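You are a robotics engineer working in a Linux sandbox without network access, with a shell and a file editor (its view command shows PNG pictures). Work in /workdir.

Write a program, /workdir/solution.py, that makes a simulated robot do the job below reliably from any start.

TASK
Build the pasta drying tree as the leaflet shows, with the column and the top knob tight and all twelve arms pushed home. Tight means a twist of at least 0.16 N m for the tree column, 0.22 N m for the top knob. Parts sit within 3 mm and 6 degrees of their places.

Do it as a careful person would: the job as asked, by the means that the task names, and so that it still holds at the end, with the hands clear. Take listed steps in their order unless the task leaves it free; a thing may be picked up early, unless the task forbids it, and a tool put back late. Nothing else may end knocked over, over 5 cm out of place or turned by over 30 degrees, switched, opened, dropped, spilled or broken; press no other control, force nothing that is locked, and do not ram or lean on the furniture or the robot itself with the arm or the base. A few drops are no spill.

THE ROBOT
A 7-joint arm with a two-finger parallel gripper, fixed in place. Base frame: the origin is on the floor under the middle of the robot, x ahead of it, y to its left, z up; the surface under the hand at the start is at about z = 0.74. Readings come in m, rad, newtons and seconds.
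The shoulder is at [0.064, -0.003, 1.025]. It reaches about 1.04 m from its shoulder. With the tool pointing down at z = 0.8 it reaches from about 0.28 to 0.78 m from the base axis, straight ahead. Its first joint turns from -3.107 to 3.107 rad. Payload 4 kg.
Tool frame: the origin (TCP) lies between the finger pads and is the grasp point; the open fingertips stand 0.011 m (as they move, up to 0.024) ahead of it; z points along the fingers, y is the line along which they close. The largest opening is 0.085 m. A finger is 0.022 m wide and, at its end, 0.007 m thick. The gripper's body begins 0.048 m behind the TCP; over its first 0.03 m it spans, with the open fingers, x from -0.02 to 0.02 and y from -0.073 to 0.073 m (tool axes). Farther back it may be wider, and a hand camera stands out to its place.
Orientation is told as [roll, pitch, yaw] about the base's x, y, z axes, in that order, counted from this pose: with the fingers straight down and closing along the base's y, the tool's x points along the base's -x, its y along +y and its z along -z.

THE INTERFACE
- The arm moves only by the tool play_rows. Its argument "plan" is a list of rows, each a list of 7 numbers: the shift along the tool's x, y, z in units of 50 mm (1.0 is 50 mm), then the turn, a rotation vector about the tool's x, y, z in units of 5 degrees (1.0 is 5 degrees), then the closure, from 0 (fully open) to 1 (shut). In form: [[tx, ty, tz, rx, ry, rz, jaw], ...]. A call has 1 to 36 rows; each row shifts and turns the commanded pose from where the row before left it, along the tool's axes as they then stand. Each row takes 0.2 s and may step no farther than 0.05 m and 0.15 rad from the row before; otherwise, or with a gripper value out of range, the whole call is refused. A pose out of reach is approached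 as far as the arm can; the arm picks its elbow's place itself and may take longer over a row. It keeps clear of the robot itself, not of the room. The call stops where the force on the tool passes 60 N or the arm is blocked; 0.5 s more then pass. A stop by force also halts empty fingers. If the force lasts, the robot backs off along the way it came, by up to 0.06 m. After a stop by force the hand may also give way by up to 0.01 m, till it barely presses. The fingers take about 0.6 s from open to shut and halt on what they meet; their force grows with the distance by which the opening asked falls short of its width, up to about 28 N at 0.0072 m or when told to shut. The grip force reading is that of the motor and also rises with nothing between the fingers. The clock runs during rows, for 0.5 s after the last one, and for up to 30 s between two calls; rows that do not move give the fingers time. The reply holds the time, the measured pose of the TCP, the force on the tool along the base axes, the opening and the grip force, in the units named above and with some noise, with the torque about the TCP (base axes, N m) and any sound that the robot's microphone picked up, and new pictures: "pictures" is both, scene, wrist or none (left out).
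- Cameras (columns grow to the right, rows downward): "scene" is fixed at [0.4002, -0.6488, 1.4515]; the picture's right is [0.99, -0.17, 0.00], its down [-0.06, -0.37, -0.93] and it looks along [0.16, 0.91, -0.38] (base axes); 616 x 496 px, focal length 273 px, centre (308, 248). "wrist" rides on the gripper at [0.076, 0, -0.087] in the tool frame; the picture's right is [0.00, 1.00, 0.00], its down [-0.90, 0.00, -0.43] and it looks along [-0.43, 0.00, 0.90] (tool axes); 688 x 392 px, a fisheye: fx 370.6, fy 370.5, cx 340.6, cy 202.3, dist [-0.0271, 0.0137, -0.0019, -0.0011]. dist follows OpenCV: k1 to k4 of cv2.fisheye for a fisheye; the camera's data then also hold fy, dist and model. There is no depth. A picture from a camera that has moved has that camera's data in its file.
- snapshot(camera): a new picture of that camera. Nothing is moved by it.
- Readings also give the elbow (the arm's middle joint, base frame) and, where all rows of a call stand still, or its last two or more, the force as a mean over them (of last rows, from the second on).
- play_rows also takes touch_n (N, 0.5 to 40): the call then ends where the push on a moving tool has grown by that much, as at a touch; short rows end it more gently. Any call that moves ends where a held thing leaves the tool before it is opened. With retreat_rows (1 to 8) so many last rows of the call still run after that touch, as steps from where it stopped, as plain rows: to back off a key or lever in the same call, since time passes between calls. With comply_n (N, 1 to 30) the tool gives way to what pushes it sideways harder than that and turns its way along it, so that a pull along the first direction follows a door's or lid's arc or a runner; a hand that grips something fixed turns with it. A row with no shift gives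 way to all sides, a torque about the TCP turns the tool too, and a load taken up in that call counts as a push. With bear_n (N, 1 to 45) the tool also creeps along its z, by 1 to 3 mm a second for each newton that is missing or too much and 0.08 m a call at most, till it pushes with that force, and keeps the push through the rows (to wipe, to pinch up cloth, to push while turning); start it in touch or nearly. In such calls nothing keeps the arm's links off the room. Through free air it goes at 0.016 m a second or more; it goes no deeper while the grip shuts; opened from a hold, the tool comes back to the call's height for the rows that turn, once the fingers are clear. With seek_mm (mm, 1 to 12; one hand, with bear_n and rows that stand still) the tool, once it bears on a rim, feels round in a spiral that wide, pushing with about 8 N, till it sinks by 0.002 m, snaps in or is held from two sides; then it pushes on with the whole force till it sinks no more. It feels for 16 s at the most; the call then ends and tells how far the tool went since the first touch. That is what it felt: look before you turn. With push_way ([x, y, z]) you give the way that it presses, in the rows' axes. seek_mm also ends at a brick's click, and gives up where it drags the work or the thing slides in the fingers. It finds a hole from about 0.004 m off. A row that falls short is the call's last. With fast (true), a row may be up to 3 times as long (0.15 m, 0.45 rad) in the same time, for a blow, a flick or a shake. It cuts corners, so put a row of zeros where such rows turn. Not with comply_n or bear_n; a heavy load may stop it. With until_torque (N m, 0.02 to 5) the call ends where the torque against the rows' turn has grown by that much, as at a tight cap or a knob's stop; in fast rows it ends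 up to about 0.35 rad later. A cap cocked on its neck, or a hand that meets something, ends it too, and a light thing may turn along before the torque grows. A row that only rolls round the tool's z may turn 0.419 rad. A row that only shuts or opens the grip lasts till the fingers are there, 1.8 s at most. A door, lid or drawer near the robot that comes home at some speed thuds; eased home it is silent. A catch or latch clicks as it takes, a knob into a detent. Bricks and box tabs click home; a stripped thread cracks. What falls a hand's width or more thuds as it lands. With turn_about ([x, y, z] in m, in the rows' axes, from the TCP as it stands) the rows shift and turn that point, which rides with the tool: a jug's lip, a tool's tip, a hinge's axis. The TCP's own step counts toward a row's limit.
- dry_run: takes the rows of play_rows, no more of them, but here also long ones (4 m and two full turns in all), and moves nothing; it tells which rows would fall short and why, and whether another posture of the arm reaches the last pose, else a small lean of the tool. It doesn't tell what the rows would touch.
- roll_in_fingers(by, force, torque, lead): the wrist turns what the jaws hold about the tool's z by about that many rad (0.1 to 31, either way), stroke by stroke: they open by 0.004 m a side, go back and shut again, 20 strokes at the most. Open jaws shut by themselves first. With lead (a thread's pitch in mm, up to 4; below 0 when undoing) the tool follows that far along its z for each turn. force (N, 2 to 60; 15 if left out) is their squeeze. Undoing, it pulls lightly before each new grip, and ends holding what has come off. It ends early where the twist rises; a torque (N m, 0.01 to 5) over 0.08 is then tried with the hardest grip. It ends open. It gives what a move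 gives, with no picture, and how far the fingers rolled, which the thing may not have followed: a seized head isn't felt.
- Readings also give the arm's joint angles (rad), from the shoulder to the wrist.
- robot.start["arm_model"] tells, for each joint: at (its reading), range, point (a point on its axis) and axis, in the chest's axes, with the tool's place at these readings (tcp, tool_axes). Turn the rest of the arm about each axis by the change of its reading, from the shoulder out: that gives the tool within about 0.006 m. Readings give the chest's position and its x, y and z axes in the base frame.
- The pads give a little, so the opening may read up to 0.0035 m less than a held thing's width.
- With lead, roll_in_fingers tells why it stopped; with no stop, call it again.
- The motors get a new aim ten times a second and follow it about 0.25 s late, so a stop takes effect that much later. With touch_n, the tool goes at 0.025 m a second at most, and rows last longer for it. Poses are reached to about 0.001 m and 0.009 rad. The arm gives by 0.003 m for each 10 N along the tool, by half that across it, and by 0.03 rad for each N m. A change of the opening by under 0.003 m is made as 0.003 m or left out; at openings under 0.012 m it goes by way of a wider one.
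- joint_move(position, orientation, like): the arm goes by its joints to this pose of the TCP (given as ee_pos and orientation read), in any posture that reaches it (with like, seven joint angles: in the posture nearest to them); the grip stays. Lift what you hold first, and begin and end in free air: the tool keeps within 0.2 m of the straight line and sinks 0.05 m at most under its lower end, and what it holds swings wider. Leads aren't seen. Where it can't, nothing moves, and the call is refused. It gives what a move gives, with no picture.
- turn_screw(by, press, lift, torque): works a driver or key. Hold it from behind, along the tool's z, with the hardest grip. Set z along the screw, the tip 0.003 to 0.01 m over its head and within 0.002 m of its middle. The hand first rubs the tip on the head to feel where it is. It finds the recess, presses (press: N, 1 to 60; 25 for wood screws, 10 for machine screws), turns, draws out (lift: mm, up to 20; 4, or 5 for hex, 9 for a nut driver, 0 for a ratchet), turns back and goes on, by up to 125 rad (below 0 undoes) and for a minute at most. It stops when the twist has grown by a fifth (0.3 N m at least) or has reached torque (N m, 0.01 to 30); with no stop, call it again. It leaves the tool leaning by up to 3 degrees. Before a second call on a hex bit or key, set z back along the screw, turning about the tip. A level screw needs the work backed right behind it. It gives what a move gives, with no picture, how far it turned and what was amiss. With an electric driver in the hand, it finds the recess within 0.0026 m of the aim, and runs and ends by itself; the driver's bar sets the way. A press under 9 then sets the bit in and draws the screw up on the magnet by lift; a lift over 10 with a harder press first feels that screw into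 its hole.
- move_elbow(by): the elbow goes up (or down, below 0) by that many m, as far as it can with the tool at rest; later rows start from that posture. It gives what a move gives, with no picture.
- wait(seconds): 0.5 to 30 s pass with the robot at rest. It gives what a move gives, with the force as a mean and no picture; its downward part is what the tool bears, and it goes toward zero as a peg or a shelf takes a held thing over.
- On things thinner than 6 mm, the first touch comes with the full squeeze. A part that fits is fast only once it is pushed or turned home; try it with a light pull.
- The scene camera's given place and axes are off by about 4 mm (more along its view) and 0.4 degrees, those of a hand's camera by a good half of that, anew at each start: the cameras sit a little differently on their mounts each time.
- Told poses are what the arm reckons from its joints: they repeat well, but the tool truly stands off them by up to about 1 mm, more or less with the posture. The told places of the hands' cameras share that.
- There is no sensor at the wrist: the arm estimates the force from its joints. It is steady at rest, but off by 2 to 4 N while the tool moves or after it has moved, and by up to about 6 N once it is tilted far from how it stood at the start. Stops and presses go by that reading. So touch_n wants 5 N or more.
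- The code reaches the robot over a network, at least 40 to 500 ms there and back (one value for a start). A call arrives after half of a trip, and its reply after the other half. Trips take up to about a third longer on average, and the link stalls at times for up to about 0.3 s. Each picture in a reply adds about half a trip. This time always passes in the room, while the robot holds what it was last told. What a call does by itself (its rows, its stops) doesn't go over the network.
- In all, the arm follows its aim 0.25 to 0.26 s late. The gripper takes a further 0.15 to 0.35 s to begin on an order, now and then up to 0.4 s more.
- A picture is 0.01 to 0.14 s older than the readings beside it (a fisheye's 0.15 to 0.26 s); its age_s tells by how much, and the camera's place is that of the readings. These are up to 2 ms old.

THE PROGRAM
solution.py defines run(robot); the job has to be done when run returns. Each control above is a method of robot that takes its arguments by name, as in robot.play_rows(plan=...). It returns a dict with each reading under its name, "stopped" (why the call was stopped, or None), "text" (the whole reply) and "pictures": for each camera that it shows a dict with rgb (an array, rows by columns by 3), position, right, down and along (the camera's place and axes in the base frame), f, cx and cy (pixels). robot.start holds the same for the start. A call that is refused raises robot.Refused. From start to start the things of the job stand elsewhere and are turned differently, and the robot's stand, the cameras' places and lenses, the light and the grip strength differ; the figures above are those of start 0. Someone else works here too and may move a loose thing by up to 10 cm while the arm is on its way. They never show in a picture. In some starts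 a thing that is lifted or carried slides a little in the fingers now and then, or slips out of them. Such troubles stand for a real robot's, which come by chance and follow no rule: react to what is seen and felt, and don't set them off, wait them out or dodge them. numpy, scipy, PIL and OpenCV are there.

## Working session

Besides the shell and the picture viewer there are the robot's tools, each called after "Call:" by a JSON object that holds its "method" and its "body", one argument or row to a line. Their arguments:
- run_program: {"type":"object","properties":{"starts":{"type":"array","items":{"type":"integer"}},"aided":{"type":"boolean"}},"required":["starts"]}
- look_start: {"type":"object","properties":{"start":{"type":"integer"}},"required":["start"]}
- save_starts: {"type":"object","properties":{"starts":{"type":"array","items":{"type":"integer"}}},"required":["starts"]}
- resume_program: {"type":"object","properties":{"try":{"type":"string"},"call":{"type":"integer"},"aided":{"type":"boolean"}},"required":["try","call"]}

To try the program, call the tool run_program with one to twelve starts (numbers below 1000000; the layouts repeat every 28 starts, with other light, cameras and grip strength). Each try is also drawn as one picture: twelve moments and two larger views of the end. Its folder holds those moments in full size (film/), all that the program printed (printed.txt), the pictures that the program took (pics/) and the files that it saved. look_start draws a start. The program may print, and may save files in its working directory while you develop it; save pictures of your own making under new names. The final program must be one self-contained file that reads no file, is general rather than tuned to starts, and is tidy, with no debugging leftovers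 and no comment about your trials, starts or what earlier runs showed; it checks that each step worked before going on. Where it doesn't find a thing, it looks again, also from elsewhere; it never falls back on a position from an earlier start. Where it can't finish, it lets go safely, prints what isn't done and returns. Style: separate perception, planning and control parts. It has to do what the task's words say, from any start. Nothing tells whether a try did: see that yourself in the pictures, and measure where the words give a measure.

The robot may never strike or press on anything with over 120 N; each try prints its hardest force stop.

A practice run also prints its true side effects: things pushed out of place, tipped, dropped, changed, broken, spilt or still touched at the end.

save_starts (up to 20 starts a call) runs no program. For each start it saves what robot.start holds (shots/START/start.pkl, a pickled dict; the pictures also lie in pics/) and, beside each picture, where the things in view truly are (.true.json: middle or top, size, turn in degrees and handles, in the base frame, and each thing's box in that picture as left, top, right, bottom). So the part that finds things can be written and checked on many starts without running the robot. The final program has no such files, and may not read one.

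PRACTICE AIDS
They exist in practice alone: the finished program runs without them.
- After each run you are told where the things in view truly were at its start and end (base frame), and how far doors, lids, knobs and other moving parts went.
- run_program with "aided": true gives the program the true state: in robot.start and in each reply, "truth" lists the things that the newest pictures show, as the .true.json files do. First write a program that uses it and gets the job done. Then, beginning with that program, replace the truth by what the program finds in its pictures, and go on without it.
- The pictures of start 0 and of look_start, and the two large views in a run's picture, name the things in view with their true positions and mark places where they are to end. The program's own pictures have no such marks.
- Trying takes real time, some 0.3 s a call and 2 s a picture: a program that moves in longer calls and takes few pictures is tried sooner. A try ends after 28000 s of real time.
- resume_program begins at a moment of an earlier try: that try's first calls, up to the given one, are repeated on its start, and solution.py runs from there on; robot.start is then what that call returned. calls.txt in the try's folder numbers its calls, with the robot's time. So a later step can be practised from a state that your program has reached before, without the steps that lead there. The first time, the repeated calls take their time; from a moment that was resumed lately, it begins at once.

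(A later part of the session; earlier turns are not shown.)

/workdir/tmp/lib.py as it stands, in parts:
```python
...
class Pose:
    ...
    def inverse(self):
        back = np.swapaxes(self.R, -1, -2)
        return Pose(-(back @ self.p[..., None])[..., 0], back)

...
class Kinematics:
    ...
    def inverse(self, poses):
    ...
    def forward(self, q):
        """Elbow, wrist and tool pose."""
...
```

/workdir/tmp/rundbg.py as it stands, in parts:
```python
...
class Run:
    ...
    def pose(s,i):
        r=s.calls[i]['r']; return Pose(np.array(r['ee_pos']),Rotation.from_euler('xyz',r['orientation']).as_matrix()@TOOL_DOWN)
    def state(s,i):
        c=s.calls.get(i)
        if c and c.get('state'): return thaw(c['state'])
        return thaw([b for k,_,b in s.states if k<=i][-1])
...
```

```bash
cd /workdir && ls runs/041_start0 && head -150 runs/041_start0/trace.txt | cut -c1-220
```

```text
calls.pkl
calls.txt
film
film.png
pics
printed.txt
solution.py
states.pkl
trace.txt
[28 73s] STEP setting the column on its stud
[30 90s] base 1.00 [-0.8  0.3  0. ]
[32 95s] refit column 0.92 [-0.5684  0.2564  0.    ] [0.5397 0.4645 0.88  ]
[38 107s] held column 0.67 0.96 [ 0.8  0.  -4. ] 1.25
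[40 111s] peck [-0.  0.  0.] -8.88 [ 3.1  1.2 -1.5]
[42 114s] STEP screwing the column down
[46 173s] rolled ['fingers rolled: 12.008', 'strokes: 5'] [0.438  0.2912 1.037 ]
[47 232s] rolled ['fingers rolled: 12.008', 'strokes: 6'] [0.4379 0.2911 1.0346]
[48 287s] rolled ['fingers rolled: 7.976', 'strokes: 6'] [0.4374 0.2895 1.0343]
[49 296s] rolled ['fingers rolled: 0.995', 'strokes: 1'] [0.4362 0.2912 1.0344]
[51 299s] STEP tightening the column
[56 312s] tighten 0.36 stopped in row 10: the torque grew by the amount asked; the commanded pose is now the measured one [-0.34, 0.04, -0.02] [-1.   1.3  1.7]
[60 318s] tighten 0.05 stopped in row 3: the torque grew by the amount asked; the commanded pose is now the measured one [-0.04, -0.05, -0.15] [-1.4 -0.9  2.6]
[64 324s] tighten 0.03 stopped in row 3: the torque grew by the amount asked; the commanded pose is now the measured one [0.02, -0.06, -0.26] [-1.3 -0.7  1.7]
[70 334s] tree 0.85 [-0.2927 -0.3126  0.    ] [0.4381 0.291  0.764 ]
[70 334s] STEP fitting the bottom hub
[72 349s] refit hub 0.85 [ 0.0942 -0.8508  0.    ] [0.244  0.3107 0.754 ]
[72 349s] yaw 5.95 0.94 5.95
[78 363s] held hub 0.40 0.88 [-0.7  0.   2.6] 0.70
[78 363s] rod 0.76 [-0.   0.9  0. ]
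[80 368s] peck [-0.  0.  0.] -12.28 [3.9 1.1 2.9]
[81 374s] slid [-0.2  1.1  1.3] [2.8 0.2 2. ]
[84 379s] tree 0.79 [ 0.7004 -0.2796  0.    ] [0.4387 0.2916 0.764 ]
[84 379s] yaw -0.55 1.19 22.03
[84 379s] STEP fitting the bottom spacer
[86 383s] refit spacer 1.00 [-0.5673  1.2363  0.    ] [0.3283 0.203  0.75  ]
[93 397s] held spacer 0.87 0.99 [-0.7  0.   1.5] 0.19
[93 397s] rod 0.61 [-0.1 -0.3  0. ]
[95 401s]    ! play_rows stopped in row 5: the force on the tool changed by as much as was asked
[95 401s] peck [-0.  0.  0.] -1.22 [4.1 0.4 2. ]
[98 405s]    ! play_rows stopped in row 5: the force on the tool changed by as much as was asked
[98 405s] peck [ 1.3 -1.3  0. ] 0.44 [3.3 1.3 1.3]
[101 410s] peck [-1.3  1.3  0. ] -11.93 [ 5.2 -0.2  1.7]
[102 416s] slid [-1.5  1.1  3.1] [4.1 2.1 2.6]
[105 420s] tree 0.86 [0.1973 0.4208 0.    ] [0.4389 0.2917 0.764 ]
[105 420s] STEP fitting the middle hub
[107 426s] refit hub 0.73 [-0.8 -1.3  0. ] [0.0813 0.6898 0.754 ]
[107 426s] yaw -21.56 0.14 68.44
[107 426s] TROUBLE the holes of the hub are not seen
[126 479s] refit hub 0.67 [-1.1495 -0.4952  0.    ] [0.1113 0.4998 0.754 ]
[126 479s] yaw -15.64 0.25 74.36
[132 493s] held hub 0.62 1.00 [-0.8  0.   1.4] -0.98
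[132 493s] rod 0.00 [0. 0. 0.]
[134 496s]    ! play_rows stopped in row 6: the force on the tool changed by as much as was asked
[134 496s] peck [0. 0. 0.] -1.19 [1.8 1.9 0.1]
[137 501s] peck [-1.4  1.1 -0. ] -12.59 [1.9 0.6 3. ]
[138 506s] slid [-1.1  0.6  2.4] [ 3.8 -1.1  1.3]
[141 510s] tree 0.67 [-0.8135  0.048   0.    ] [0.4381 0.2917 0.764 ]
[141 510s] yaw 0.00 0.00 52.03
[141 510s] STEP fitting the middle spacer
[143 518s] refit spacer 1.00 [-1.8 -0.5  0. ] [ 0.5959 -0.0436  0.75  ]
[149 531s] held spacer 0.98 1.00 [-1.6  0.   2.7] -0.66
[149 531s] rod 0.81 [-0.6 -0.2  0. ]
[151 535s]    ! play_rows stopped in row 6: the force on the tool changed by as much as was asked
[151 535s] peck [0. 0. 0.] -1.62 [-0.8 -0.4  0.4]
[154 539s]    ! play_rows stopped in row 5: the force on the tool changed by as much as was asked
[154 539s] peck [-0.9  1.6 -0. ] 0.03 [-1.7  0.7  3.3]
[157 544s] peck [ 0.9 -1.6  0. ] -12.02 [-1.9 -0.6  2.3]
[158 548s] slid [ 1.  -1.1  1.9] [0.5 1.1 0.1]
[161 552s] tree 0.75 [0.006  0.1796 0.    ] [0.4374 0.2918 0.764 ]
[161 552s] STEP fitting the top hub
[163 558s] refit hub 0.90 [-0.9 -2.1  0. ] [0.0816 0.6893 0.754 ]
[163 558s] yaw -21.28 0.70 68.72
[169 572s] held hub 0.39 0.33 [4.  0.  1.7] 11.43
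[169 572s] rod 0.91 [ 0.1 -1.7  0. ]
[171 576s] peck [ 0. -0.  0.] -12.28 [-0.4 -0.1  2. ]
[172 579s] slid [0.1 1.1 2.6] [1.2 0.5 1.6]
[175 584s] tree 0.80 [0.3481 1.0119 0.    ] [0.4379 0.2911 0.764 ]
[175 584s] yaw -2.04 1.24 79.99
[175 584s] STEP fitting the top spacer
[177 589s] refit spacer 1.00 [-1.7  0.4  0. ] [ 0.8057 -0.028   0.75  ]
[183 603s] held spacer 0.63 1.00 [-0.9 -0.  -0.2] -0.13
[183 603s] rod 0.84 [-0.3 -1.2  0. ]
[185 607s] peck [ 0. -0.  0.] -11.79 [0.3 0.3 4.4]
[186 609s] slid [0.1 0.5 1.7] [0.4 0.1 0.9]
[189 614s] tree 0.72 [-0.0795  0.8497  0.    ] [0.4375 0.2907 0.764 ]
[189 614s] STEP staggering the hubs
[193 621s] tree 0.82 [0.6552 0.7594 0.    ] [0.4382 0.2915 0.764 ]
[193 621s] yaw -0.08 0.67 21.95
[193 621s] yaw 0.23 0.85 52.26
[193 621s] yaw -0.60 1.03 79.39
[204 641s] tree 0.78 [-0.4021 -0.2227  0.    ] [0.4378 0.2913 0.764 ]
[204 641s] yaw -0.20 0.68 21.75
[204 641s] yaw -1.26 0.91 50.99
[204 641s] yaw 0.47 1.09 82.43
[204 641s] STEP screwing the knob on
[206 646s] refit knob 0.95 [-1.1407  0.4467  0.    ] [0.6719 0.0017 0.7595]
[212 659s] held knob 0.31 0.91 [-2.8 -0.  -0.5] -3.66
[212 659s] rod 0.00 [0. 0. 0.]
[214 663s] peck [0. 0. 0.] -8.10 [ 1.  -0.6  1.5]
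[215 716s] rolled ['fingers rolled: 12.008', 'strokes: 5'] [0.4385 0.2906 1.0658]
[217 779s] rolled ['fingers rolled: 12.008', 'strokes: 5'] [0.4375 0.2906 1.0632]
[219 842s] rolled ['fingers rolled: 12.008', 'strokes: 5'] [0.4377 0.2911 1.0617]
[220 869s] rolled ['fingers rolled: 1.658', 'strokes: 3', 'stopped: the twist at the wrist rose to the torque asked for'] [0.4378 0.2911 1.0612]
[222 873s] STEP tightening the knob
[227 885s] tighten 0.47 stopped in row 13: the torque grew by the amount asked; the commanded pose is now the measured one [-0.15, 0.24, -0.08] [ 1.5  0.4 -0.7]
[231 891s] tighten 0.01 stopped in row 2: the torque grew by the amount asked; the commanded pose is now the measured one [0.17, 0.16, 0.23] [ 0.9 -1.4  0.8]
[235 896s] tighten 0.01 stopped in row 2: the torque grew by the amount asked; the commanded pose is now the measured one [-0.09, 0.13, 0.1] [0.8 0.5 1.1]
[241 912s] tree 0.76 [ 0.7615 -0.0431  0.    ] [0.4385 0.2912 0.764 ]
[241 912s] yaw -0.41 0.78 21.33
[241 912s] yaw 0.12 0.91 51.12
[241 912s] yaw -0.96 1.07 81.47
[241 912s] STEP fitting arm 1 of the bottom hub
[245 928s] refit arm 1.00 [-2.  -1.4  2.4] [0.5906 0.3116 0.7465]
[251 942s] held arm 0.86 0.86 [-0.4 -0.   0.2] 0.14
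[251 942s] tree 0.87 [-0.0067  0.7737  0.    ] [0.4385 0.292  0.764 ]
[251 942s] yaw -0.55 0.86 20.79
[254 948s] probe [0. 0. 0.] 0.18 [ 1.1 -0.2  0.1]
[256 952s] home -4.00 3.48 [ 1.2 -5.8  1.3]
[260 957s] fitted arm 0.25 [  0.   -2.4 160.1]
[260 957s] STEP fitting arm 2 of the bottom hub
[264 969s] refit arm 0.67 [-0.9735 -0.9208  0.8777] [0.3505 0.517  0.762 ]
[270 985s] held arm 0.92 0.90 [-0.6  0.   1.7] 0.85
[270 985s] tree 0.83 [-0.9236 -0.3461  0.    ] [0.4376 0.2916 0.764 ]
[270 985s] yaw -9.28 0.13 11.50
[270 985s] TROUBLE the arm cannot be brought to its place as it is held
[270 985s] TROUBLE the arm cannot be brought to its place as it is held
[270 985s] TROUBLE the arm cannot be brought to its place as it is held
[270 985s] TROUBLE the arm cannot be brought to its place as it is held
[270 985s] TROUBLE the arm cannot be brought to its place as it is held
[270 985s] TROUBLE the arm cannot be brought to its place as it is held
```

```bash
cd /workdir && cat tmp/t_vis.py tmp/t_held2.py tmp/t_conf.py tmp/t_scene.py; cat runs/041_start0/printed.txt | head -30
```

```text
import sys,time; sys.path.insert(0,'/workdir/tmp')
from dbg import *
combos=list(itertools.product((-0.6,-0.45,-0.3,-0.2,-0.1,0,.15,.3,.45),(0.065,0.072,0.08,0.095,0.11,0.125,0.145)))
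G=stack([grasp(ARM,np.pi/2+t,PAD_WIDTH/2*abs(np.sin(t))-0.0045,l,True) for t,l in combos])
tip=G.inverse().p-CAMERA_PLACE
ang=np.degrees(np.arctan2(-tip[:,0],tip[:,2]))
oe=(G.inverse()@upright([0,0,.16])).p-CAMERA_PLACE; ang2=np.degrees(np.arctan2(-oe[:,0],oe[:,2]))
print([(t,l,round(a,1),round(b)) for (t,l),a,b in zip(combos,ang.tolist(),ang2) if a<54.5])
body=body_spheres(.012); free=clearance(carried(G,body),body[:,3],[Part(ARM,upright(np.zeros(3)))])>0.002
vis=(ang<52.5)&free&np.array([abs(t)<0.25 and l>.07 for t,l in combos]); vis3=(ang<52.5)&free&np.array([abs(t)<0.35 and l>.07 for t,l in combos])
vis2=(ang<53.5)&free
for s in range(14):
    sc,kin=scene(s); ax=sc.base.pose.p
    sc.mounted=[Part(COLUMN,upright(at_height(ax,TABLE_Z+BASE_HEIGHT)))]
    for l in range(3): sc.mounted+=[Part(HUB,hub_seat(sc,l,0)),Part(SPACER,upright(sc.on_axis(stack_height(l)+HUB.length)))]
    sc.mounted+=[Part(KNOB,upright(sc.on_axis(stack_height(3))))]; sc.loose=sc.of_kind(ARM)
    gp=GraspPlanner(kin,sc); b=kin.bearing_of(ax); rows=[]
    for l in range(3):
        row=''
        for a in np.radians(np.arange(0,360,15)):
            t=hole_target(hub_seat(sc,l,b+a),0)
            e=gp.place_ease(ARM,t,turned_frames(t.pose,gp.PLACE_ROLLS)[None]@G[:,None]).max(1)
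            row+='#' if e[vis].max()>0.7 else '+' if e[vis].max()>0.2 else '3' if e[vis3].max()>0.2 else 't' if e[vis2].max()>0.2 else '.' if e[free].max()>0.2 else '!'
        rows.append(row)
    n=[sum(any((gp.pick_ease(p,turned_frames(end,gp.PICK_ROLLS)[None]@G[m][:,None])>0.2).any() for end in (p.pose,p.reversed())) for p in sc.loose) for m in (vis,vis3,vis2,free)]
    print(n,len(sc.loose),s,round(float(kin.range_of(ax)),2),round(kin.shoulder[2],2),*rows)
import sys; sys.path.insert(0,'/workdir/tmp')
from rundbg import *
lib.trace=lambda *a:None
for name in sys.argv[1:]:
    r=Run(name); 
    c=np.array([r.pose(i).local(r.calls[i]['pic']['position']) for i in r.pics]); print(name,'cam in tool',c.mean(0)*1e3,c.std(0)*1e3)
    tr=open(r.dir+'/trace.txt').read().split('\n')
    for i in r.pics:
        st=r.state(i)
        if not st or not st['held'] or st['held'].kind is ARM: continue
        h=st['held']; tool=r.pose(i); part=h.part(tool); v=r.view(i); sc=st['scene']
        f=fitted(part,in_fingers(part,tool,0.001,0.01),[v],0.004)
        lat=tool.R[:,1]; on=np.cross(lat,UP); on*=np.sign(on@tool.R[:,0]); B=np.array([on,lat,UP])
        ts=[t for t in r.truth(i) if h.kind.name in t['name'].split()[-1] and np.linalg.norm(t['centre']-part.middle)<.02]
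        d=B@(np.array(ts[0]['centre'])-part.middle)*1e3 if ts else None
        tb=r.truth(i,'base'); e=B@(np.array(tb[0]['centre'])-sc.base.middle)*1e3 if tb else None
        rod=Part(ROD,upright(sc.on_axis(stack_height(0)))); 
        s=sighted(rod,[v.without([part]+sc.built(HUB,SPACER))],.4) if sc.mounted else None
        # where the part went on
        j=i
        while not (r.calls[j]['r']['width']>r.calls[i]['r']['width']+.005): j+=1
        went=B@(h.part(r.pose(j-1)).pose.p-sc.base.middle)*1e3
        print(i,f'{h.kind.name:7s} sup {support(part,[v]):.2f} {f.support:.2f} fit',(B@(f.pose.p-part.pose.p)*1e3).round(1),'true',None if d is None else d.round(1),'tree err',None if e is None else e[:2].round(1),'rod',None if s is None else (B@s*1e3)[:2].round(1),'went',went[:2].round(1))
import sys; sys.path.insert(0,'/workdir/tmp')
from rundbg import *
lib.trace=lambda *a:None
for name in sys.argv[1:]:
    r=Run(name); print(name); last=0
    for i in r.pics:
        if i<=r.states[0][0]: continue
        st=r.state(i); sc=st['scene']; v=r.view(i); h=st['held']
        if h and h.kind is COLUMN:
            f=fitted(sc.base,anywhere(.003),[v.without([h.part(r.pose(i))])],.006); g=fitted(replace(sc.base,pose=sc.base.pose.shifted(np.array([.03,.02,0]))),anywhere(.003),[v.without([h.part(r.pose(i))])],.006)
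            print(i,'base at hover %.2f moved %.2f'%(f.support,g.support),((f.pose.p-sc.base.pose.p)*1e3).round(1))
        if h and h.kind in (HUB,SPACER,KNOB):
            rod=Part(ROD,upright(sc.on_axis(stack_height(0)))); w=v.without([h.part(r.pose(i))]+sc.built(HUB,SPACER))
            fs=[fitted(replace(rod,pose=rod.pose.shifted(d*r.pose(i).R[:,1])),anywhere(.003),[w],.006) for d in (0,.025,-.04)]
            e=find_edges(rod,w,0)
            print(i,h.kind.name,'rod',[round(f.support,2) for f in fs],e and len(e.points),((fs[0].pose.p-rod.pose.p)*1e3).round(1),'lean',round(np.arccos(-r.pose(i).axis[2]),2))
        if len(sc.mounted)>last and sc.mounted[-1].kind is not ARM:
            p=sc.mounted[-1]; f=fitted(p,anywhere(.003),[v],.006); g=fitted(replace(p,pose=p.pose.shifted(.048*UP)),anywhere(.003),[v],.006)
            print(i,'    mounted',p.kind.name,'%.2f absent %.2f'%(f.support,g.support),((f.pose.p-p.pose.p)*1e3).round(1))
        last=len(sc.mounted)
import sys,time,types; sys.path.insert(0,'/workdir/tmp')
from dbg import *
import pickle
SH=np.array([0.06,0,1.025])
def pic(views,sc,parts,th=()):
    area=Box(sc.table.pose,sc.table.half+0.02); top=TopView(views,area,0.002)
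    for v in views:
        for i,n in enumerate('rgb'): v.maps[n]=v.rgb[...,i].copy()
    im=np.dstack([top.layer(n,0.75,0.15) for n in 'bgr']).astype(np.uint8).copy()
    def px(p): return tuple(np.round((area.pose.local(p)[:2]+area.half[:2])/0.002).astype(int))
    def box(b,col,c):
        q=[px(b.pose.world(np.array(k)*b.half)) for k in c]; cv2.polylines(im,[np.array(q)],True,col,1)
    flat=[(1,1,0),(1,-1,0),(-1,-1,0),(-1,1,0)]
    box(sc.table,(0,0,255),flat)
    for r in sc.racks: box(r,(0,0,255),flat)
    if sc.leaflet: box(sc.leaflet,(0,0,255),[(0,1,1),(0,1,-1),(0,-1,-1),(0,-1,1)])
    for p in parts:
        if p.kind is ARM: cv2.line(im,px(p.pose.p),px(p.reversed().p),(200,0,200),1)
        else: cv2.circle(im,px(p.pose.p),int(p.kind.radius/0.002)+3,dict(base=(0,0,0),hub=(0,255,255),spacer=(255,0,0),knob=(0,255,0),column=(0,0,255))[p.kind.name],2)
    return np.ascontiguousarray(im[::-1])
def load(s):
    if glob.glob(f'/workdir/runs/0[34][90]_start{s}/survey.pkl'):
        cam,vs,th,d=cal(s); vs=[v for v in vs if v.tag=='sweep']
    else: vs,th,d=svs(s)
    return vs,th
def prepared(s):
    vs,th=load(s)
    tb=find_table(vs,SH); lf=find_leaflet(vs,tb); sc=Scene(SH,tb,lf,find_racks([v.without([lf]) for v in vs],tb))
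    f=Finder(vs,sc); parts=f.standing(BASE)[:1]+f.standing(HUB)[:3]
    OutlineFit(parts,[sliding(0.01)]*len(parts),vs,True).run(0.008)
    return vs,th,sc
if __name__=='__main__':
  ims=[]
  for s in eval(sys.argv[1]):
    t0=time.time(); vs,th,sc=prepared(s)
    t1=time.time(); f=Finder(vs,sc); parts=[]; txt=''
    for k in (BASE,COLUMN,HUB,SPACER,KNOB,ARM):
        ps=f.arms() if k is ARM else f.standing(k); parts+=ps
        txt+=f" {k.name[0]}{len(ps)}:"+','.join(f'{p.support*100:.0f}' for p in (ps if k is not ARM else ps[9:]))
    err=[]
    for t in th:
        c=[p for p in parts if p.kind.name==t['name'].split()[-1]]
        e=min([p.middle-t['centre'] for p in c],key=np.linalg.norm,default=np.ones(3))
        if np.linalg.norm(e)>0.008: txt+=f"\n     MISS {t['name']} {t['centre']} {np.round(e*1e3)}"
        else: err.append(e)
    print(s,f"{t1-t0:.0f}s {time.time()-t1:.0f}s",'racks',len(sc.racks),len(th),np.round(np.std(err,0)*1e3,1),txt)
    ims.append(pic(vs,sc,parts))
    pickle.dump((sc,parts),open(f'/workdir/tmp/scene{s}.pkl','wb'))
  mont(ims,7,'/workdir/tmp/a.png',0.75 if len(ims)>5 else 1)
Trouble while fitting the middle hub: the holes of the hub are not seen.
Trouble while fitting arm 2 of the bottom hub: the arm cannot be brought to its place as it is held.
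Trouble while fitting arm 2 of the bottom hub: the arm cannot be brought to its place as it is held.
Trouble while fitting arm 2 of the bottom hub: the arm cannot be brought to its place as it is held.
Trouble while fitting arm 2 of the bottom hub: the arm cannot be brought to its place as it is held.
Trouble while fitting arm 2 of the bottom hub: the arm cannot be brought to its place as it is held.
Trouble while fitting arm 2 of the bottom hub: the arm cannot be brought to its place as it is held.
Not done: fitting arm 2 of the bottom hub; fitting arm 3 of the bottom hub; fitting arm 4 of the bottom hub; fitting arm 1 of the middle hub; fitting arm 2 of the middle hub; fitting arm 3 of the middle hub; fitting arm 4 of the middle hub; fitting arm 1 of the top hub; fitting arm 2 of the top hub; fitting arm 3 of the top hub; fitting arm 4 of the top hub.
```

```bash
cd /workdir && cat tmp/t_ins.py; grep -h "   !" runs/041*/trace.txt | sed 's/\[[0-9]* [0-9]*s\]//; s/row [0-9]*/row N/' | cut -c1-200 | sort | uniq -c | sort -rn | head -20; for s in 0 1 2 3; do grep -c "fitted arm" runs/041_start$s/trace.txt; done; python3 - <<'E'
import sys; sys.path.insert(0,'tmp')
from rundbg import *
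r=Run('041_start0'); c=r.calls[254]; print(c['r'].keys()); print(c['r']['text'][:1500])
c=r.calls[251]; print([k for k in c['r']]); print(c['r'].get('mean force'), c['r']['force'])
E
```

```text
import sys; sys.path.insert(0,'/workdir/tmp')
from rundbg import *
r=Run(sys.argv[1]); ax=np.array(eval(sys.argv[2]))
for a,b in eval(sys.argv[3]):
    st=r.state(a); h=st['held']; print('--',a)
    for i in range(a+1,b):
        c=r.calls[i]; p=h.part(r.pose(i)); way=p.pose.axis; d=p.pose.p-ax; lat=np.cross(UP,way); F=np.array(c['r']['force'])
        print(i,c['rows'],'s %.1f lat %.1f z %.1f'%(d[:2]@way[:2]*1e3,d[:2]@lat[:2]*1e3,p.pose.p[2]*1e3),'F %.1f %.1f %.1f'%(F@way,F@lat,F[2]),'T',np.round([np.array(c['r']['ft_torque'])@v for v in (way,lat,UP)],2),c['r']['width'],'thud' in c['r']['text'])
     36     ! play_rows stopped in row N: the force on the tool changed by as much as was asked
      3     ! play_rows heard: thud
      1     ! play_rows the forearm leant on something, up to 9 N
      1     ! play_rows the forearm leant on something, up to 6 N
      1     ! play_rows the forearm leant on something, up to 15 N
      1     ! play_rows stopped in row N: the held thing left the tool
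      1     ! play_rows heard: thud | stopped in row N: the held thing left the tool
1
1
12
0
dict_keys(['stopped', 'text', 'time', 'ee_pos', 'orientation', 'force', 'ft_torque', 'width', 'grip_force', 'joint angles', 'elbow', "joints allow a turn about the tool's z of", 'chest position', 'chest axes', 'truth'])
time: 948.3
ee_pos: [0.4802, 0.1835, 0.921]
orientation: [0.002, 0.0, 1.938]
force: [1.1, -0.2, 0.1]
ft_torque: [0.0, 0.09, 0.17]
width: 0.0115
grip_force: 27.5
joint angles: [0.504, 0.476, 0.14, 1.662, -0.077, 1.011, -1.543]
elbow: [0.2322, 0.0889, 1.398]
joints allow a turn about the tool's z of: [2.443, -5.585]
chest position: [-0.0002, -0.0001, 1.0248]
chest axes: [[1.0, 0.0, 0.0], [0.0, 1.0, 0.0], [0.0, 0.0, 1.0]]
['stopped', 'text', 'time', 'ee_pos', 'orientation', 'force', 'mean force', 'ft_torque', 'width', 'grip_force', 'joint angles', 'elbow', "joints allow a turn about the tool's z of", 'chest position', 'chest axes', 'truth']
[0.2, 0.79, 0.35] [0.3, 0.9, 0.4]
```

```bash
cd /workdir && for s in 1 2 3; do echo == $s; grep -E "STEP fitting arm|probe|home|fitted arm|TROUBLE|held arm|!" runs/041_start$s/trace.txt | awk '/STEP fitting arm/{f=1} f' | cut -c1-150 | head -90; done
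```

```text
== 1
[321 1159s] STEP fitting arm 1 of the bottom hub
[331 1184s] held arm 0.75 0.75 [ 0.2 -0.   0.9] -0.11
[334 1194s] probe [0. 0. 0.] -0.05 [2.1 1.8 0.3]
[336 1198s] home -4.00 3.64 [3.8 6.3 0.1]
[340 1204s] fitted arm 0.62 [  0.    0.7 160.7]
[340 1204s] STEP fitting arm 2 of the bottom hub
[350 1230s] held arm 0.95 0.95 [ 0.6 -0.  -0.3] -1.64
[350 1230s] TROUBLE the arm cannot be brought to its place as it is held
[350 1230s] TROUBLE the arm cannot be brought to its place as it is held
[350 1230s] TROUBLE the arm cannot be brought to its place as it is held
[350 1230s] TROUBLE the arm cannot be brought to its place as it is held
[350 1230s] TROUBLE the arm cannot be brought to its place as it is held
[350 1230s] TROUBLE the arm cannot be brought to its place as it is held
== 2
[411 1225s] STEP fitting arm 1 of the bottom hub
[421 1246s] held arm 0.25 0.96 [-1.3 -0.  -0.2] -0.09
[424 1252s] probe [0. 0. 0.] 0.37 [-0.4  1.4  0.7]
[426 1255s] home -4.00 2.91 [ 4.8 -2.   0. ]
[430 1260s] fitted arm 0.57 [ -0.   -0.6 159.2]
[430 1260s] STEP fitting arm 2 of the bottom hub
[440 1283s] held arm 0.25 0.89 [-2.8 -0.   1.5] -0.34
[440 1283s] TROUBLE the arm cannot be brought to its place as it is held
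[473 1355s] held arm 0.25 0.68 [-0.6 -0.   4.6] 1.94
[476 1361s] probe [0. 0. 0.] -0.38 [-0.2 -0.5 -0.2]
[478 1364s] home -4.00 3.50 [-4.6 -4.4  0.8]
[482 1370s] fitted arm 0.37 [  0.   -0.9 160.6]
[482 1370s] STEP fitting arm 3 of the bottom hub
[492 1393s] held arm 0.28 0.30 [-0.4  0.   0.5] -0.04
[495 1399s] probe [0. 0. 0.] 2.10 [2.4 4.9 3.5]
[498 1403s] probe [ 1.7 -1.1  0. ] 4.11 [5.1 6.9 0. ]
[501 1407s] probe [-1.7  1.1  0. ] 2.07 [2.8 3.7 1. ]
[504 1412s] probe [-0.  0. -2.] 4.70 [6.8 8.1 1.9]
[507 1416s] probe [0. 0. 2.] -0.51 [0.3 0.7 0.6]
[509 1419s] home -4.00 1.96 [ 3.6  4.5 -0.3]
[510 1420s] home -6.00 3.93 [ 4.5  7.  -0.6]
[514 1425s] fitted arm 0.25 [ -0.3  -0.5 159.3]
[514 1425s] STEP fitting arm 4 of the bottom hub
[526 1459s] held arm 0.86 0.80 [-0.2 -0.   2.4] 1.81
[529 1468s] probe [0. 0. 0.] 0.41 [ 1.7  0.5 -2.7]
[531 1471s] home -4.00 3.79 [-5.9  5.4 -1.5]
[535 1476s] fitted arm 0.74 [ -0.2  -0.3 161.6]
[535 1476s] STEP fitting arm 1 of the middle hub
[545 1499s] held arm 0.95 0.92 [ 0.1 -0.   3.4] 2.31
[548 1505s] probe [0. 0. 0.] -0.04 [ 1.4  0.2 -0.6]
[550 1508s] home -4.00 1.96 [5.4 1.8 0.2]
[551 1509s] home -6.00 3.25 [ 7.1  0.4 -0.1]
[555 1514s] fitted arm 0.38 [ -0.1   1.6 158.8]
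[555 1514s] STEP fitting arm 2 of the middle hub
[565 1537s] held arm 0.69 0.69 [ 1.4 -0.   4.8] 3.14
[568 1545s] probe [0. 0. 0.] 0.30 [0.3 1.7 0.5]
[570 1548s] home -4.00 2.80 [0.2 6.5 0.8]
[574 1553s] fitted arm 0.44 [  0.    1.8 160.1]
[574 1553s] STEP fitting arm 3 of the middle hub
[585 1578s] held arm 0.72 0.74 [ 0.6  0.  -0. ] -1.49
[588 1585s] probe [0. 0. 0.] 1.64 [-1.3 -2.8 -0.7]
[590 1588s] home -4.00 0.94 [-0.9 -0.9 -0.5]
[591 1589s] home -6.00 2.64 [-1.4 -5.1  0. ]
[595 1594s] fitted arm 0.25 [ -0.1   0.2 159.2]
[595 1594s] STEP fitting arm 4 of the middle hub
[605 1622s] held arm 0.90 0.94 [-1.  -0.  -2.4] -2.08
[608 1631s] probe [0. 0. 0.] -0.32 [-0.7  0.9  2. ]
[610 1634s] home -4.00 2.97 [-6.8  1.6  3. ]
[614 1640s] fitted arm 0.61 [  0.6  -0.6 160.1]
[614 1640s] STEP fitting arm 1 of the top hub
[624 1664s] held arm 0.25 0.88 [-0.9 -0.   4.7] 2.31
[627 1670s] probe [0. 0. 0.] 1.41 [-4.  -2.1  1.8]
[629 1673s] home -4.00 1.94 [-4.6 -0.4  1. ]
[630 1674s] home -6.00 1.69 [-4.9 -1.3  1.7]
[631 1676s] home -8.00 1.58 [-5.1 -1.   1.4]
[632 1677s] home -11.00 0.88 [-3.9 -1.8  0.2]
[634 1680s]    ! play_rows heard: thud
[636 1682s] fitted arm 0.10 [  0.   -0.2 160. ]
[636 1682s] STEP fitting arm 2 of the top hub
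[646 1706s] held arm 0.84 0.90 [-0.7  0.   0.4] 0.44
[649 1712s] probe [0. 0. 0.] 3.70 [ 3.2 -5.7  1. ]
[652 1717s] probe [-1.8 -0.9  0. ] 2.13 [ 4.5 -2.3  0.8]
[655 1721s] probe [1.8 0.9 0. ] -0.42 [-1.  -0.2 -1.1]
[657 1724s] home -4.00 2.26 [-0.6 -4.7  1.7]
[661 1729s] fitted arm 0.26 [ -0.1  -4.5 158.9]
[661 1729s] STEP fitting arm 3 of the top hub
[671 1750s] held arm 0.37 0.45 [5.8 0.  6.6] 3.54
[674 1755s] probe [0. 0. 0.] 3.04 [6.3 5.  1.6]
[677 1760s] probe [ 1.  -1.7  0. ] -0.12 [ 1.2  1.3 -0.2]
[679 1763s] home -4.00 3.56 [5.5 4.6 0.7]
[681 1765s]    ! play_rows heard: thud
[683 1768s] fitted arm 0.05 [  0.   0. 160.]
[683 1768s] STEP fitting arm 4 of the top hub
[694 1790s] held arm 0.57 0.61 [0.9 0.  1.1] 2.36
[697 1795s]    ! play_rows heard: thud | stopped in row 5: the held thing left the tool
[697 1795s] probe [0. 0. 0.] 0.50 [0.  0.  0.3]
[698 1797s]    ! play_rows heard: thud
[699 1798s] home -4.00 -0.18 [1.3 0.3 0.9]
[700 1800s] home -6.00 0.03 [0.8 0.7 0.8]
[701 1801s] home -8.00 -0.34 [1.  2.  0.6]
[702 1802s] home -11.00 0.12 [0.5 1.2 0.3]
[706 1807s] fitted arm 0.09 [  0.    0.3 160. ]
== 3
[385 1131s] STEP fitting arm 1 of the bottom hub
[395 1154s] held arm 0.74 0.61 [-0.3 -0.  -1. ] 1.07
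[395 1154s] TROUBLE the arm cannot be brought to its place as it is held
[395 1154s] TROUBLE the arm cannot be brought to its place as it is held
[395 1154s] TROUBLE the arm cannot be brought to its place as it is held
[395 1154s] TROUBLE the arm cannot be brought to its place as it is held
[395 1154s] TROUBLE the arm cannot be brought to its place as it is held
[395 1154s] TROUBLE the arm cannot be brought to its place as it is held
```

```bash
cd /workdir && grep -B4 -A2 "leant" runs/041*/trace.txt | cut -c1-200; python3 - <<'E'
import sys; sys.path.insert(0,'tmp')
from rundbg import *
import re
for s in range(4):
    r=Run(f'041_start{s}')
    for i,c in r.calls.items():
        if 'leant' in c['r']['text']:
            print(s,i,c['n'],c['rows'],c['r']['ee_pos'],c['r']['joint angles'],c['r']['elbow'],r.calls[i-1]['r']['ee_pos'],r.calls[i-1]['r']['joint angles'],r.calls[i-1]['r']['elbow'])
E
grep -A14 "STEP fitting arm 4 of the top" runs/041_start2/trace.txt | cut -c1-200
```

```text
runs/041_start3/trace.txt-[98 373s] tree 0.95 [ 0.2809 -0.3049  0.    ] [0.4248 0.3239 0.764 ]
runs/041_start3/trace.txt-[98 373s] STEP fitting the middle hub
runs/041_start3/trace.txt-[100 378s] refit hub 0.64 [-0.3294 -0.4294  0.    ] [0.1625 0.4746 0.754 ]
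runs/041_start3/trace.txt-[100 378s] yaw -4.21 0.24 85.79
runs/041_start3/trace.txt:[102 382s]    ! play_rows the forearm leant on something, up to 15 N
runs/041_start3/trace.txt:[103 384s]    ! play_rows the forearm leant on something, up to 9 N
runs/041_start3/trace.txt:[104 386s]    ! play_rows the forearm leant on something, up to 6 N
runs/041_start3/trace.txt-[108 399s] held hub 0.05 0.95 [ 1.1 -0.   2.3] -2.24
runs/041_start3/trace.txt-[108 399s] rod 0.00 [0. 0. 0.]
3 102 play_rows 8 [0.1698, 0.475, 0.7662] [0.532, 1.325, -0.932, 1.312, 0.222, 1.171, 1.922] [0.4142, 0.1998, 1.1319] [0.1955, 0.4737, 0.79] [0.515, 1.295, -0.941, 1.255, 0.213, 1.26, 1.927] [0.4151, 0.1919, 1.1441]
3 103 play_rows 1 [0.1702, 0.4744, 0.7651] [0.534, 1.328, -0.932, 1.309, 0.225, 1.176, 1.927] [0.415, 0.2, 1.1312] [0.1698, 0.475, 0.7662] [0.532, 1.325, -0.932, 1.312, 0.222, 1.171, 1.922] [0.4142, 0.1998, 1.1319]
3 104 play_rows 7 [0.1705, 0.4743, 0.8262] [0.52, 1.229, -0.976, 1.316, 0.182, 1.246, 1.881] [0.407, 0.1891, 1.1711] [0.1702, 0.4744, 0.7651] [0.534, 1.328, -0.932, 1.309, 0.225, 1.176, 1.927] [0.415, 0.2, 1.1312]
[683 1768s] STEP fitting arm 4 of the top hub
[688 1777s] refit arm 1.00 [-0.7 -0.6  2.2] [0.3867 0.2916 0.7463]
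[694 1790s] held arm 0.57 0.61 [0.9 0.  1.1] 2.36
[694 1790s] tree 0.56 [ 0.9064 -0.6196  0.    ] [ 0.3584 -0.0838  0.764 ]
[694 1790s] yaw -2.70 1.06 27.39
[697 1795s]    ! play_rows heard: thud | stopped in row 5: the held thing left the tool
[697 1795s] probe [0. 0. 0.] 0.50 [0.  0.  0.3]
[698 1797s]    ! play_rows heard: thud
[699 1798s] home -4.00 -0.18 [1.3 0.3 0.9]
[700 1800s] home -6.00 0.03 [0.8 0.7 0.8]
[701 1801s] home -8.00 -0.34 [1.  2.  0.6]
[702 1802s] home -11.00 0.12 [0.5 1.2 0.3]
[706 1807s] fitted arm 0.09 [  0.    0.3 160. ]
```

```bash
cd /workdir && python3 - <<'E'
import sys; sys.path.insert(0,'tmp')
from rundbg import *
for s in range(4):
    r=Run(f'041_start{s}'); kin=r.state(r.pics[-1])['kin']
    dev={}
    for i,c in r.calls.items():
        q=kin.inverse(r.pose(i)); dev[i]=np.linalg.norm(kin.forward(q)[0]-c['r']['elbow'])
    d=np.array(list(dev.values())); print(s,np.percentile(d,[50,80,90,95,99,100]).round(3),'move_elbow',sum(c['n']=='move_elbow' for c in r.calls.values()), 'time in it',sum(c['r']['time']-r.calls[i-1]['r']['time'] for i,c in r.calls.items() if c['n']=='move_elbow').__round__())
    for i in dev:
        if i>1 and dev[i]-dev[i-1]>0.07:
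            c=r.calls[i]; print('   ',i,c['n'],c['rows'],'%.2f->%.2f'%(dev[i-1],dev[i]),np.round(r.calls[i-1]['r']['joint angles'],1),np.round(c['r']['joint angles'],1))
E
```

```text
0 [0.022 0.048 0.062 0.087 0.13  0.148] move_elbow 5 time in it 9
    24 play_rows 15 0.03->0.15 [ 0.5  0.4 -0.2  2.   0.2  0.6 -0.1] [-0.1  0.8 -0.8  1.6  0.3  1.   1.5]
    106 play_rows 16 0.01->0.10 [ 1.2  0.6 -0.1  1.5  0.7  1.5  0.9] [ 0.9  1.3 -0.8  0.7 -0.1  1.3  1.7]
    215 roll_in_fingers 0 0.01->0.13 [ 0.7  0.4  0.1  1.3 -0.1  1.5 -0.9] [ 1.3  0.5  1.1  1.3 -0.5  1.6 -3.1]
1 [0.023 0.048 0.058 0.078 0.096 0.111] move_elbow 6 time in it 12
    26 play_rows 15 0.01->0.10 [ 0.3  0.7 -0.   1.5  0.4  1.1 -2. ] [-0.4  0.5 -0.6  1.9  0.5  0.7 -0.4]
    29 play_rows 15 0.01->0.11 [ 0.   0.4 -0.   1.9  0.   0.7 -0. ] [-0.6  0.8 -0.6  1.5  0.2  1.   1.6]
2 [0.017 0.051 0.063 0.073 0.11  0.397] move_elbow 6 time in it 12
    26 play_rows 15 0.02->0.09 [-0.8 -0.1 -0.5  2.4 -0.1  0.7  0.1] [-1.2  0.4 -0.6  2.1 -0.   0.8  1.9]
    225 play_rows 16 0.00->0.11 [-0.2  0.   0.5  1.9 -0.4  1.4 -1.2] [-1.3  1.   0.6  1.4 -1.1  1.5 -0.7]
    254 roll_in_fingers 0 0.03->0.37 [-0.5 -0.3  0.2  2.1 -0.4  1.  -2.1] [ 1.1 -0.8  0.8  2.1  0.7  1.2 -0.3]
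    684 play_rows 14 0.04->0.12 [-0.5  0.2 -0.5  1.6  0.1  1.3  0.5] [ 0.6  0.6 -0.7  1.8  0.5  1.1  0.1]
3 [0.018 0.056 0.088 0.091 0.176 0.196] move_elbow 5 time in it 25
    23 play_rows 15 0.04->0.16 [ 0.5  0.4 -0.3  2.   0.2  0.6 -0.2] [-0.   0.8 -0.8  1.5  0.3  1.   1.5]
    99 play_rows 17 0.06->0.17 [ 1.1  0.7 -0.3  1.4  0.9  1.6  0.8] [ 0.5  1.3 -1.   1.2  0.2  1.4  1.9]
```

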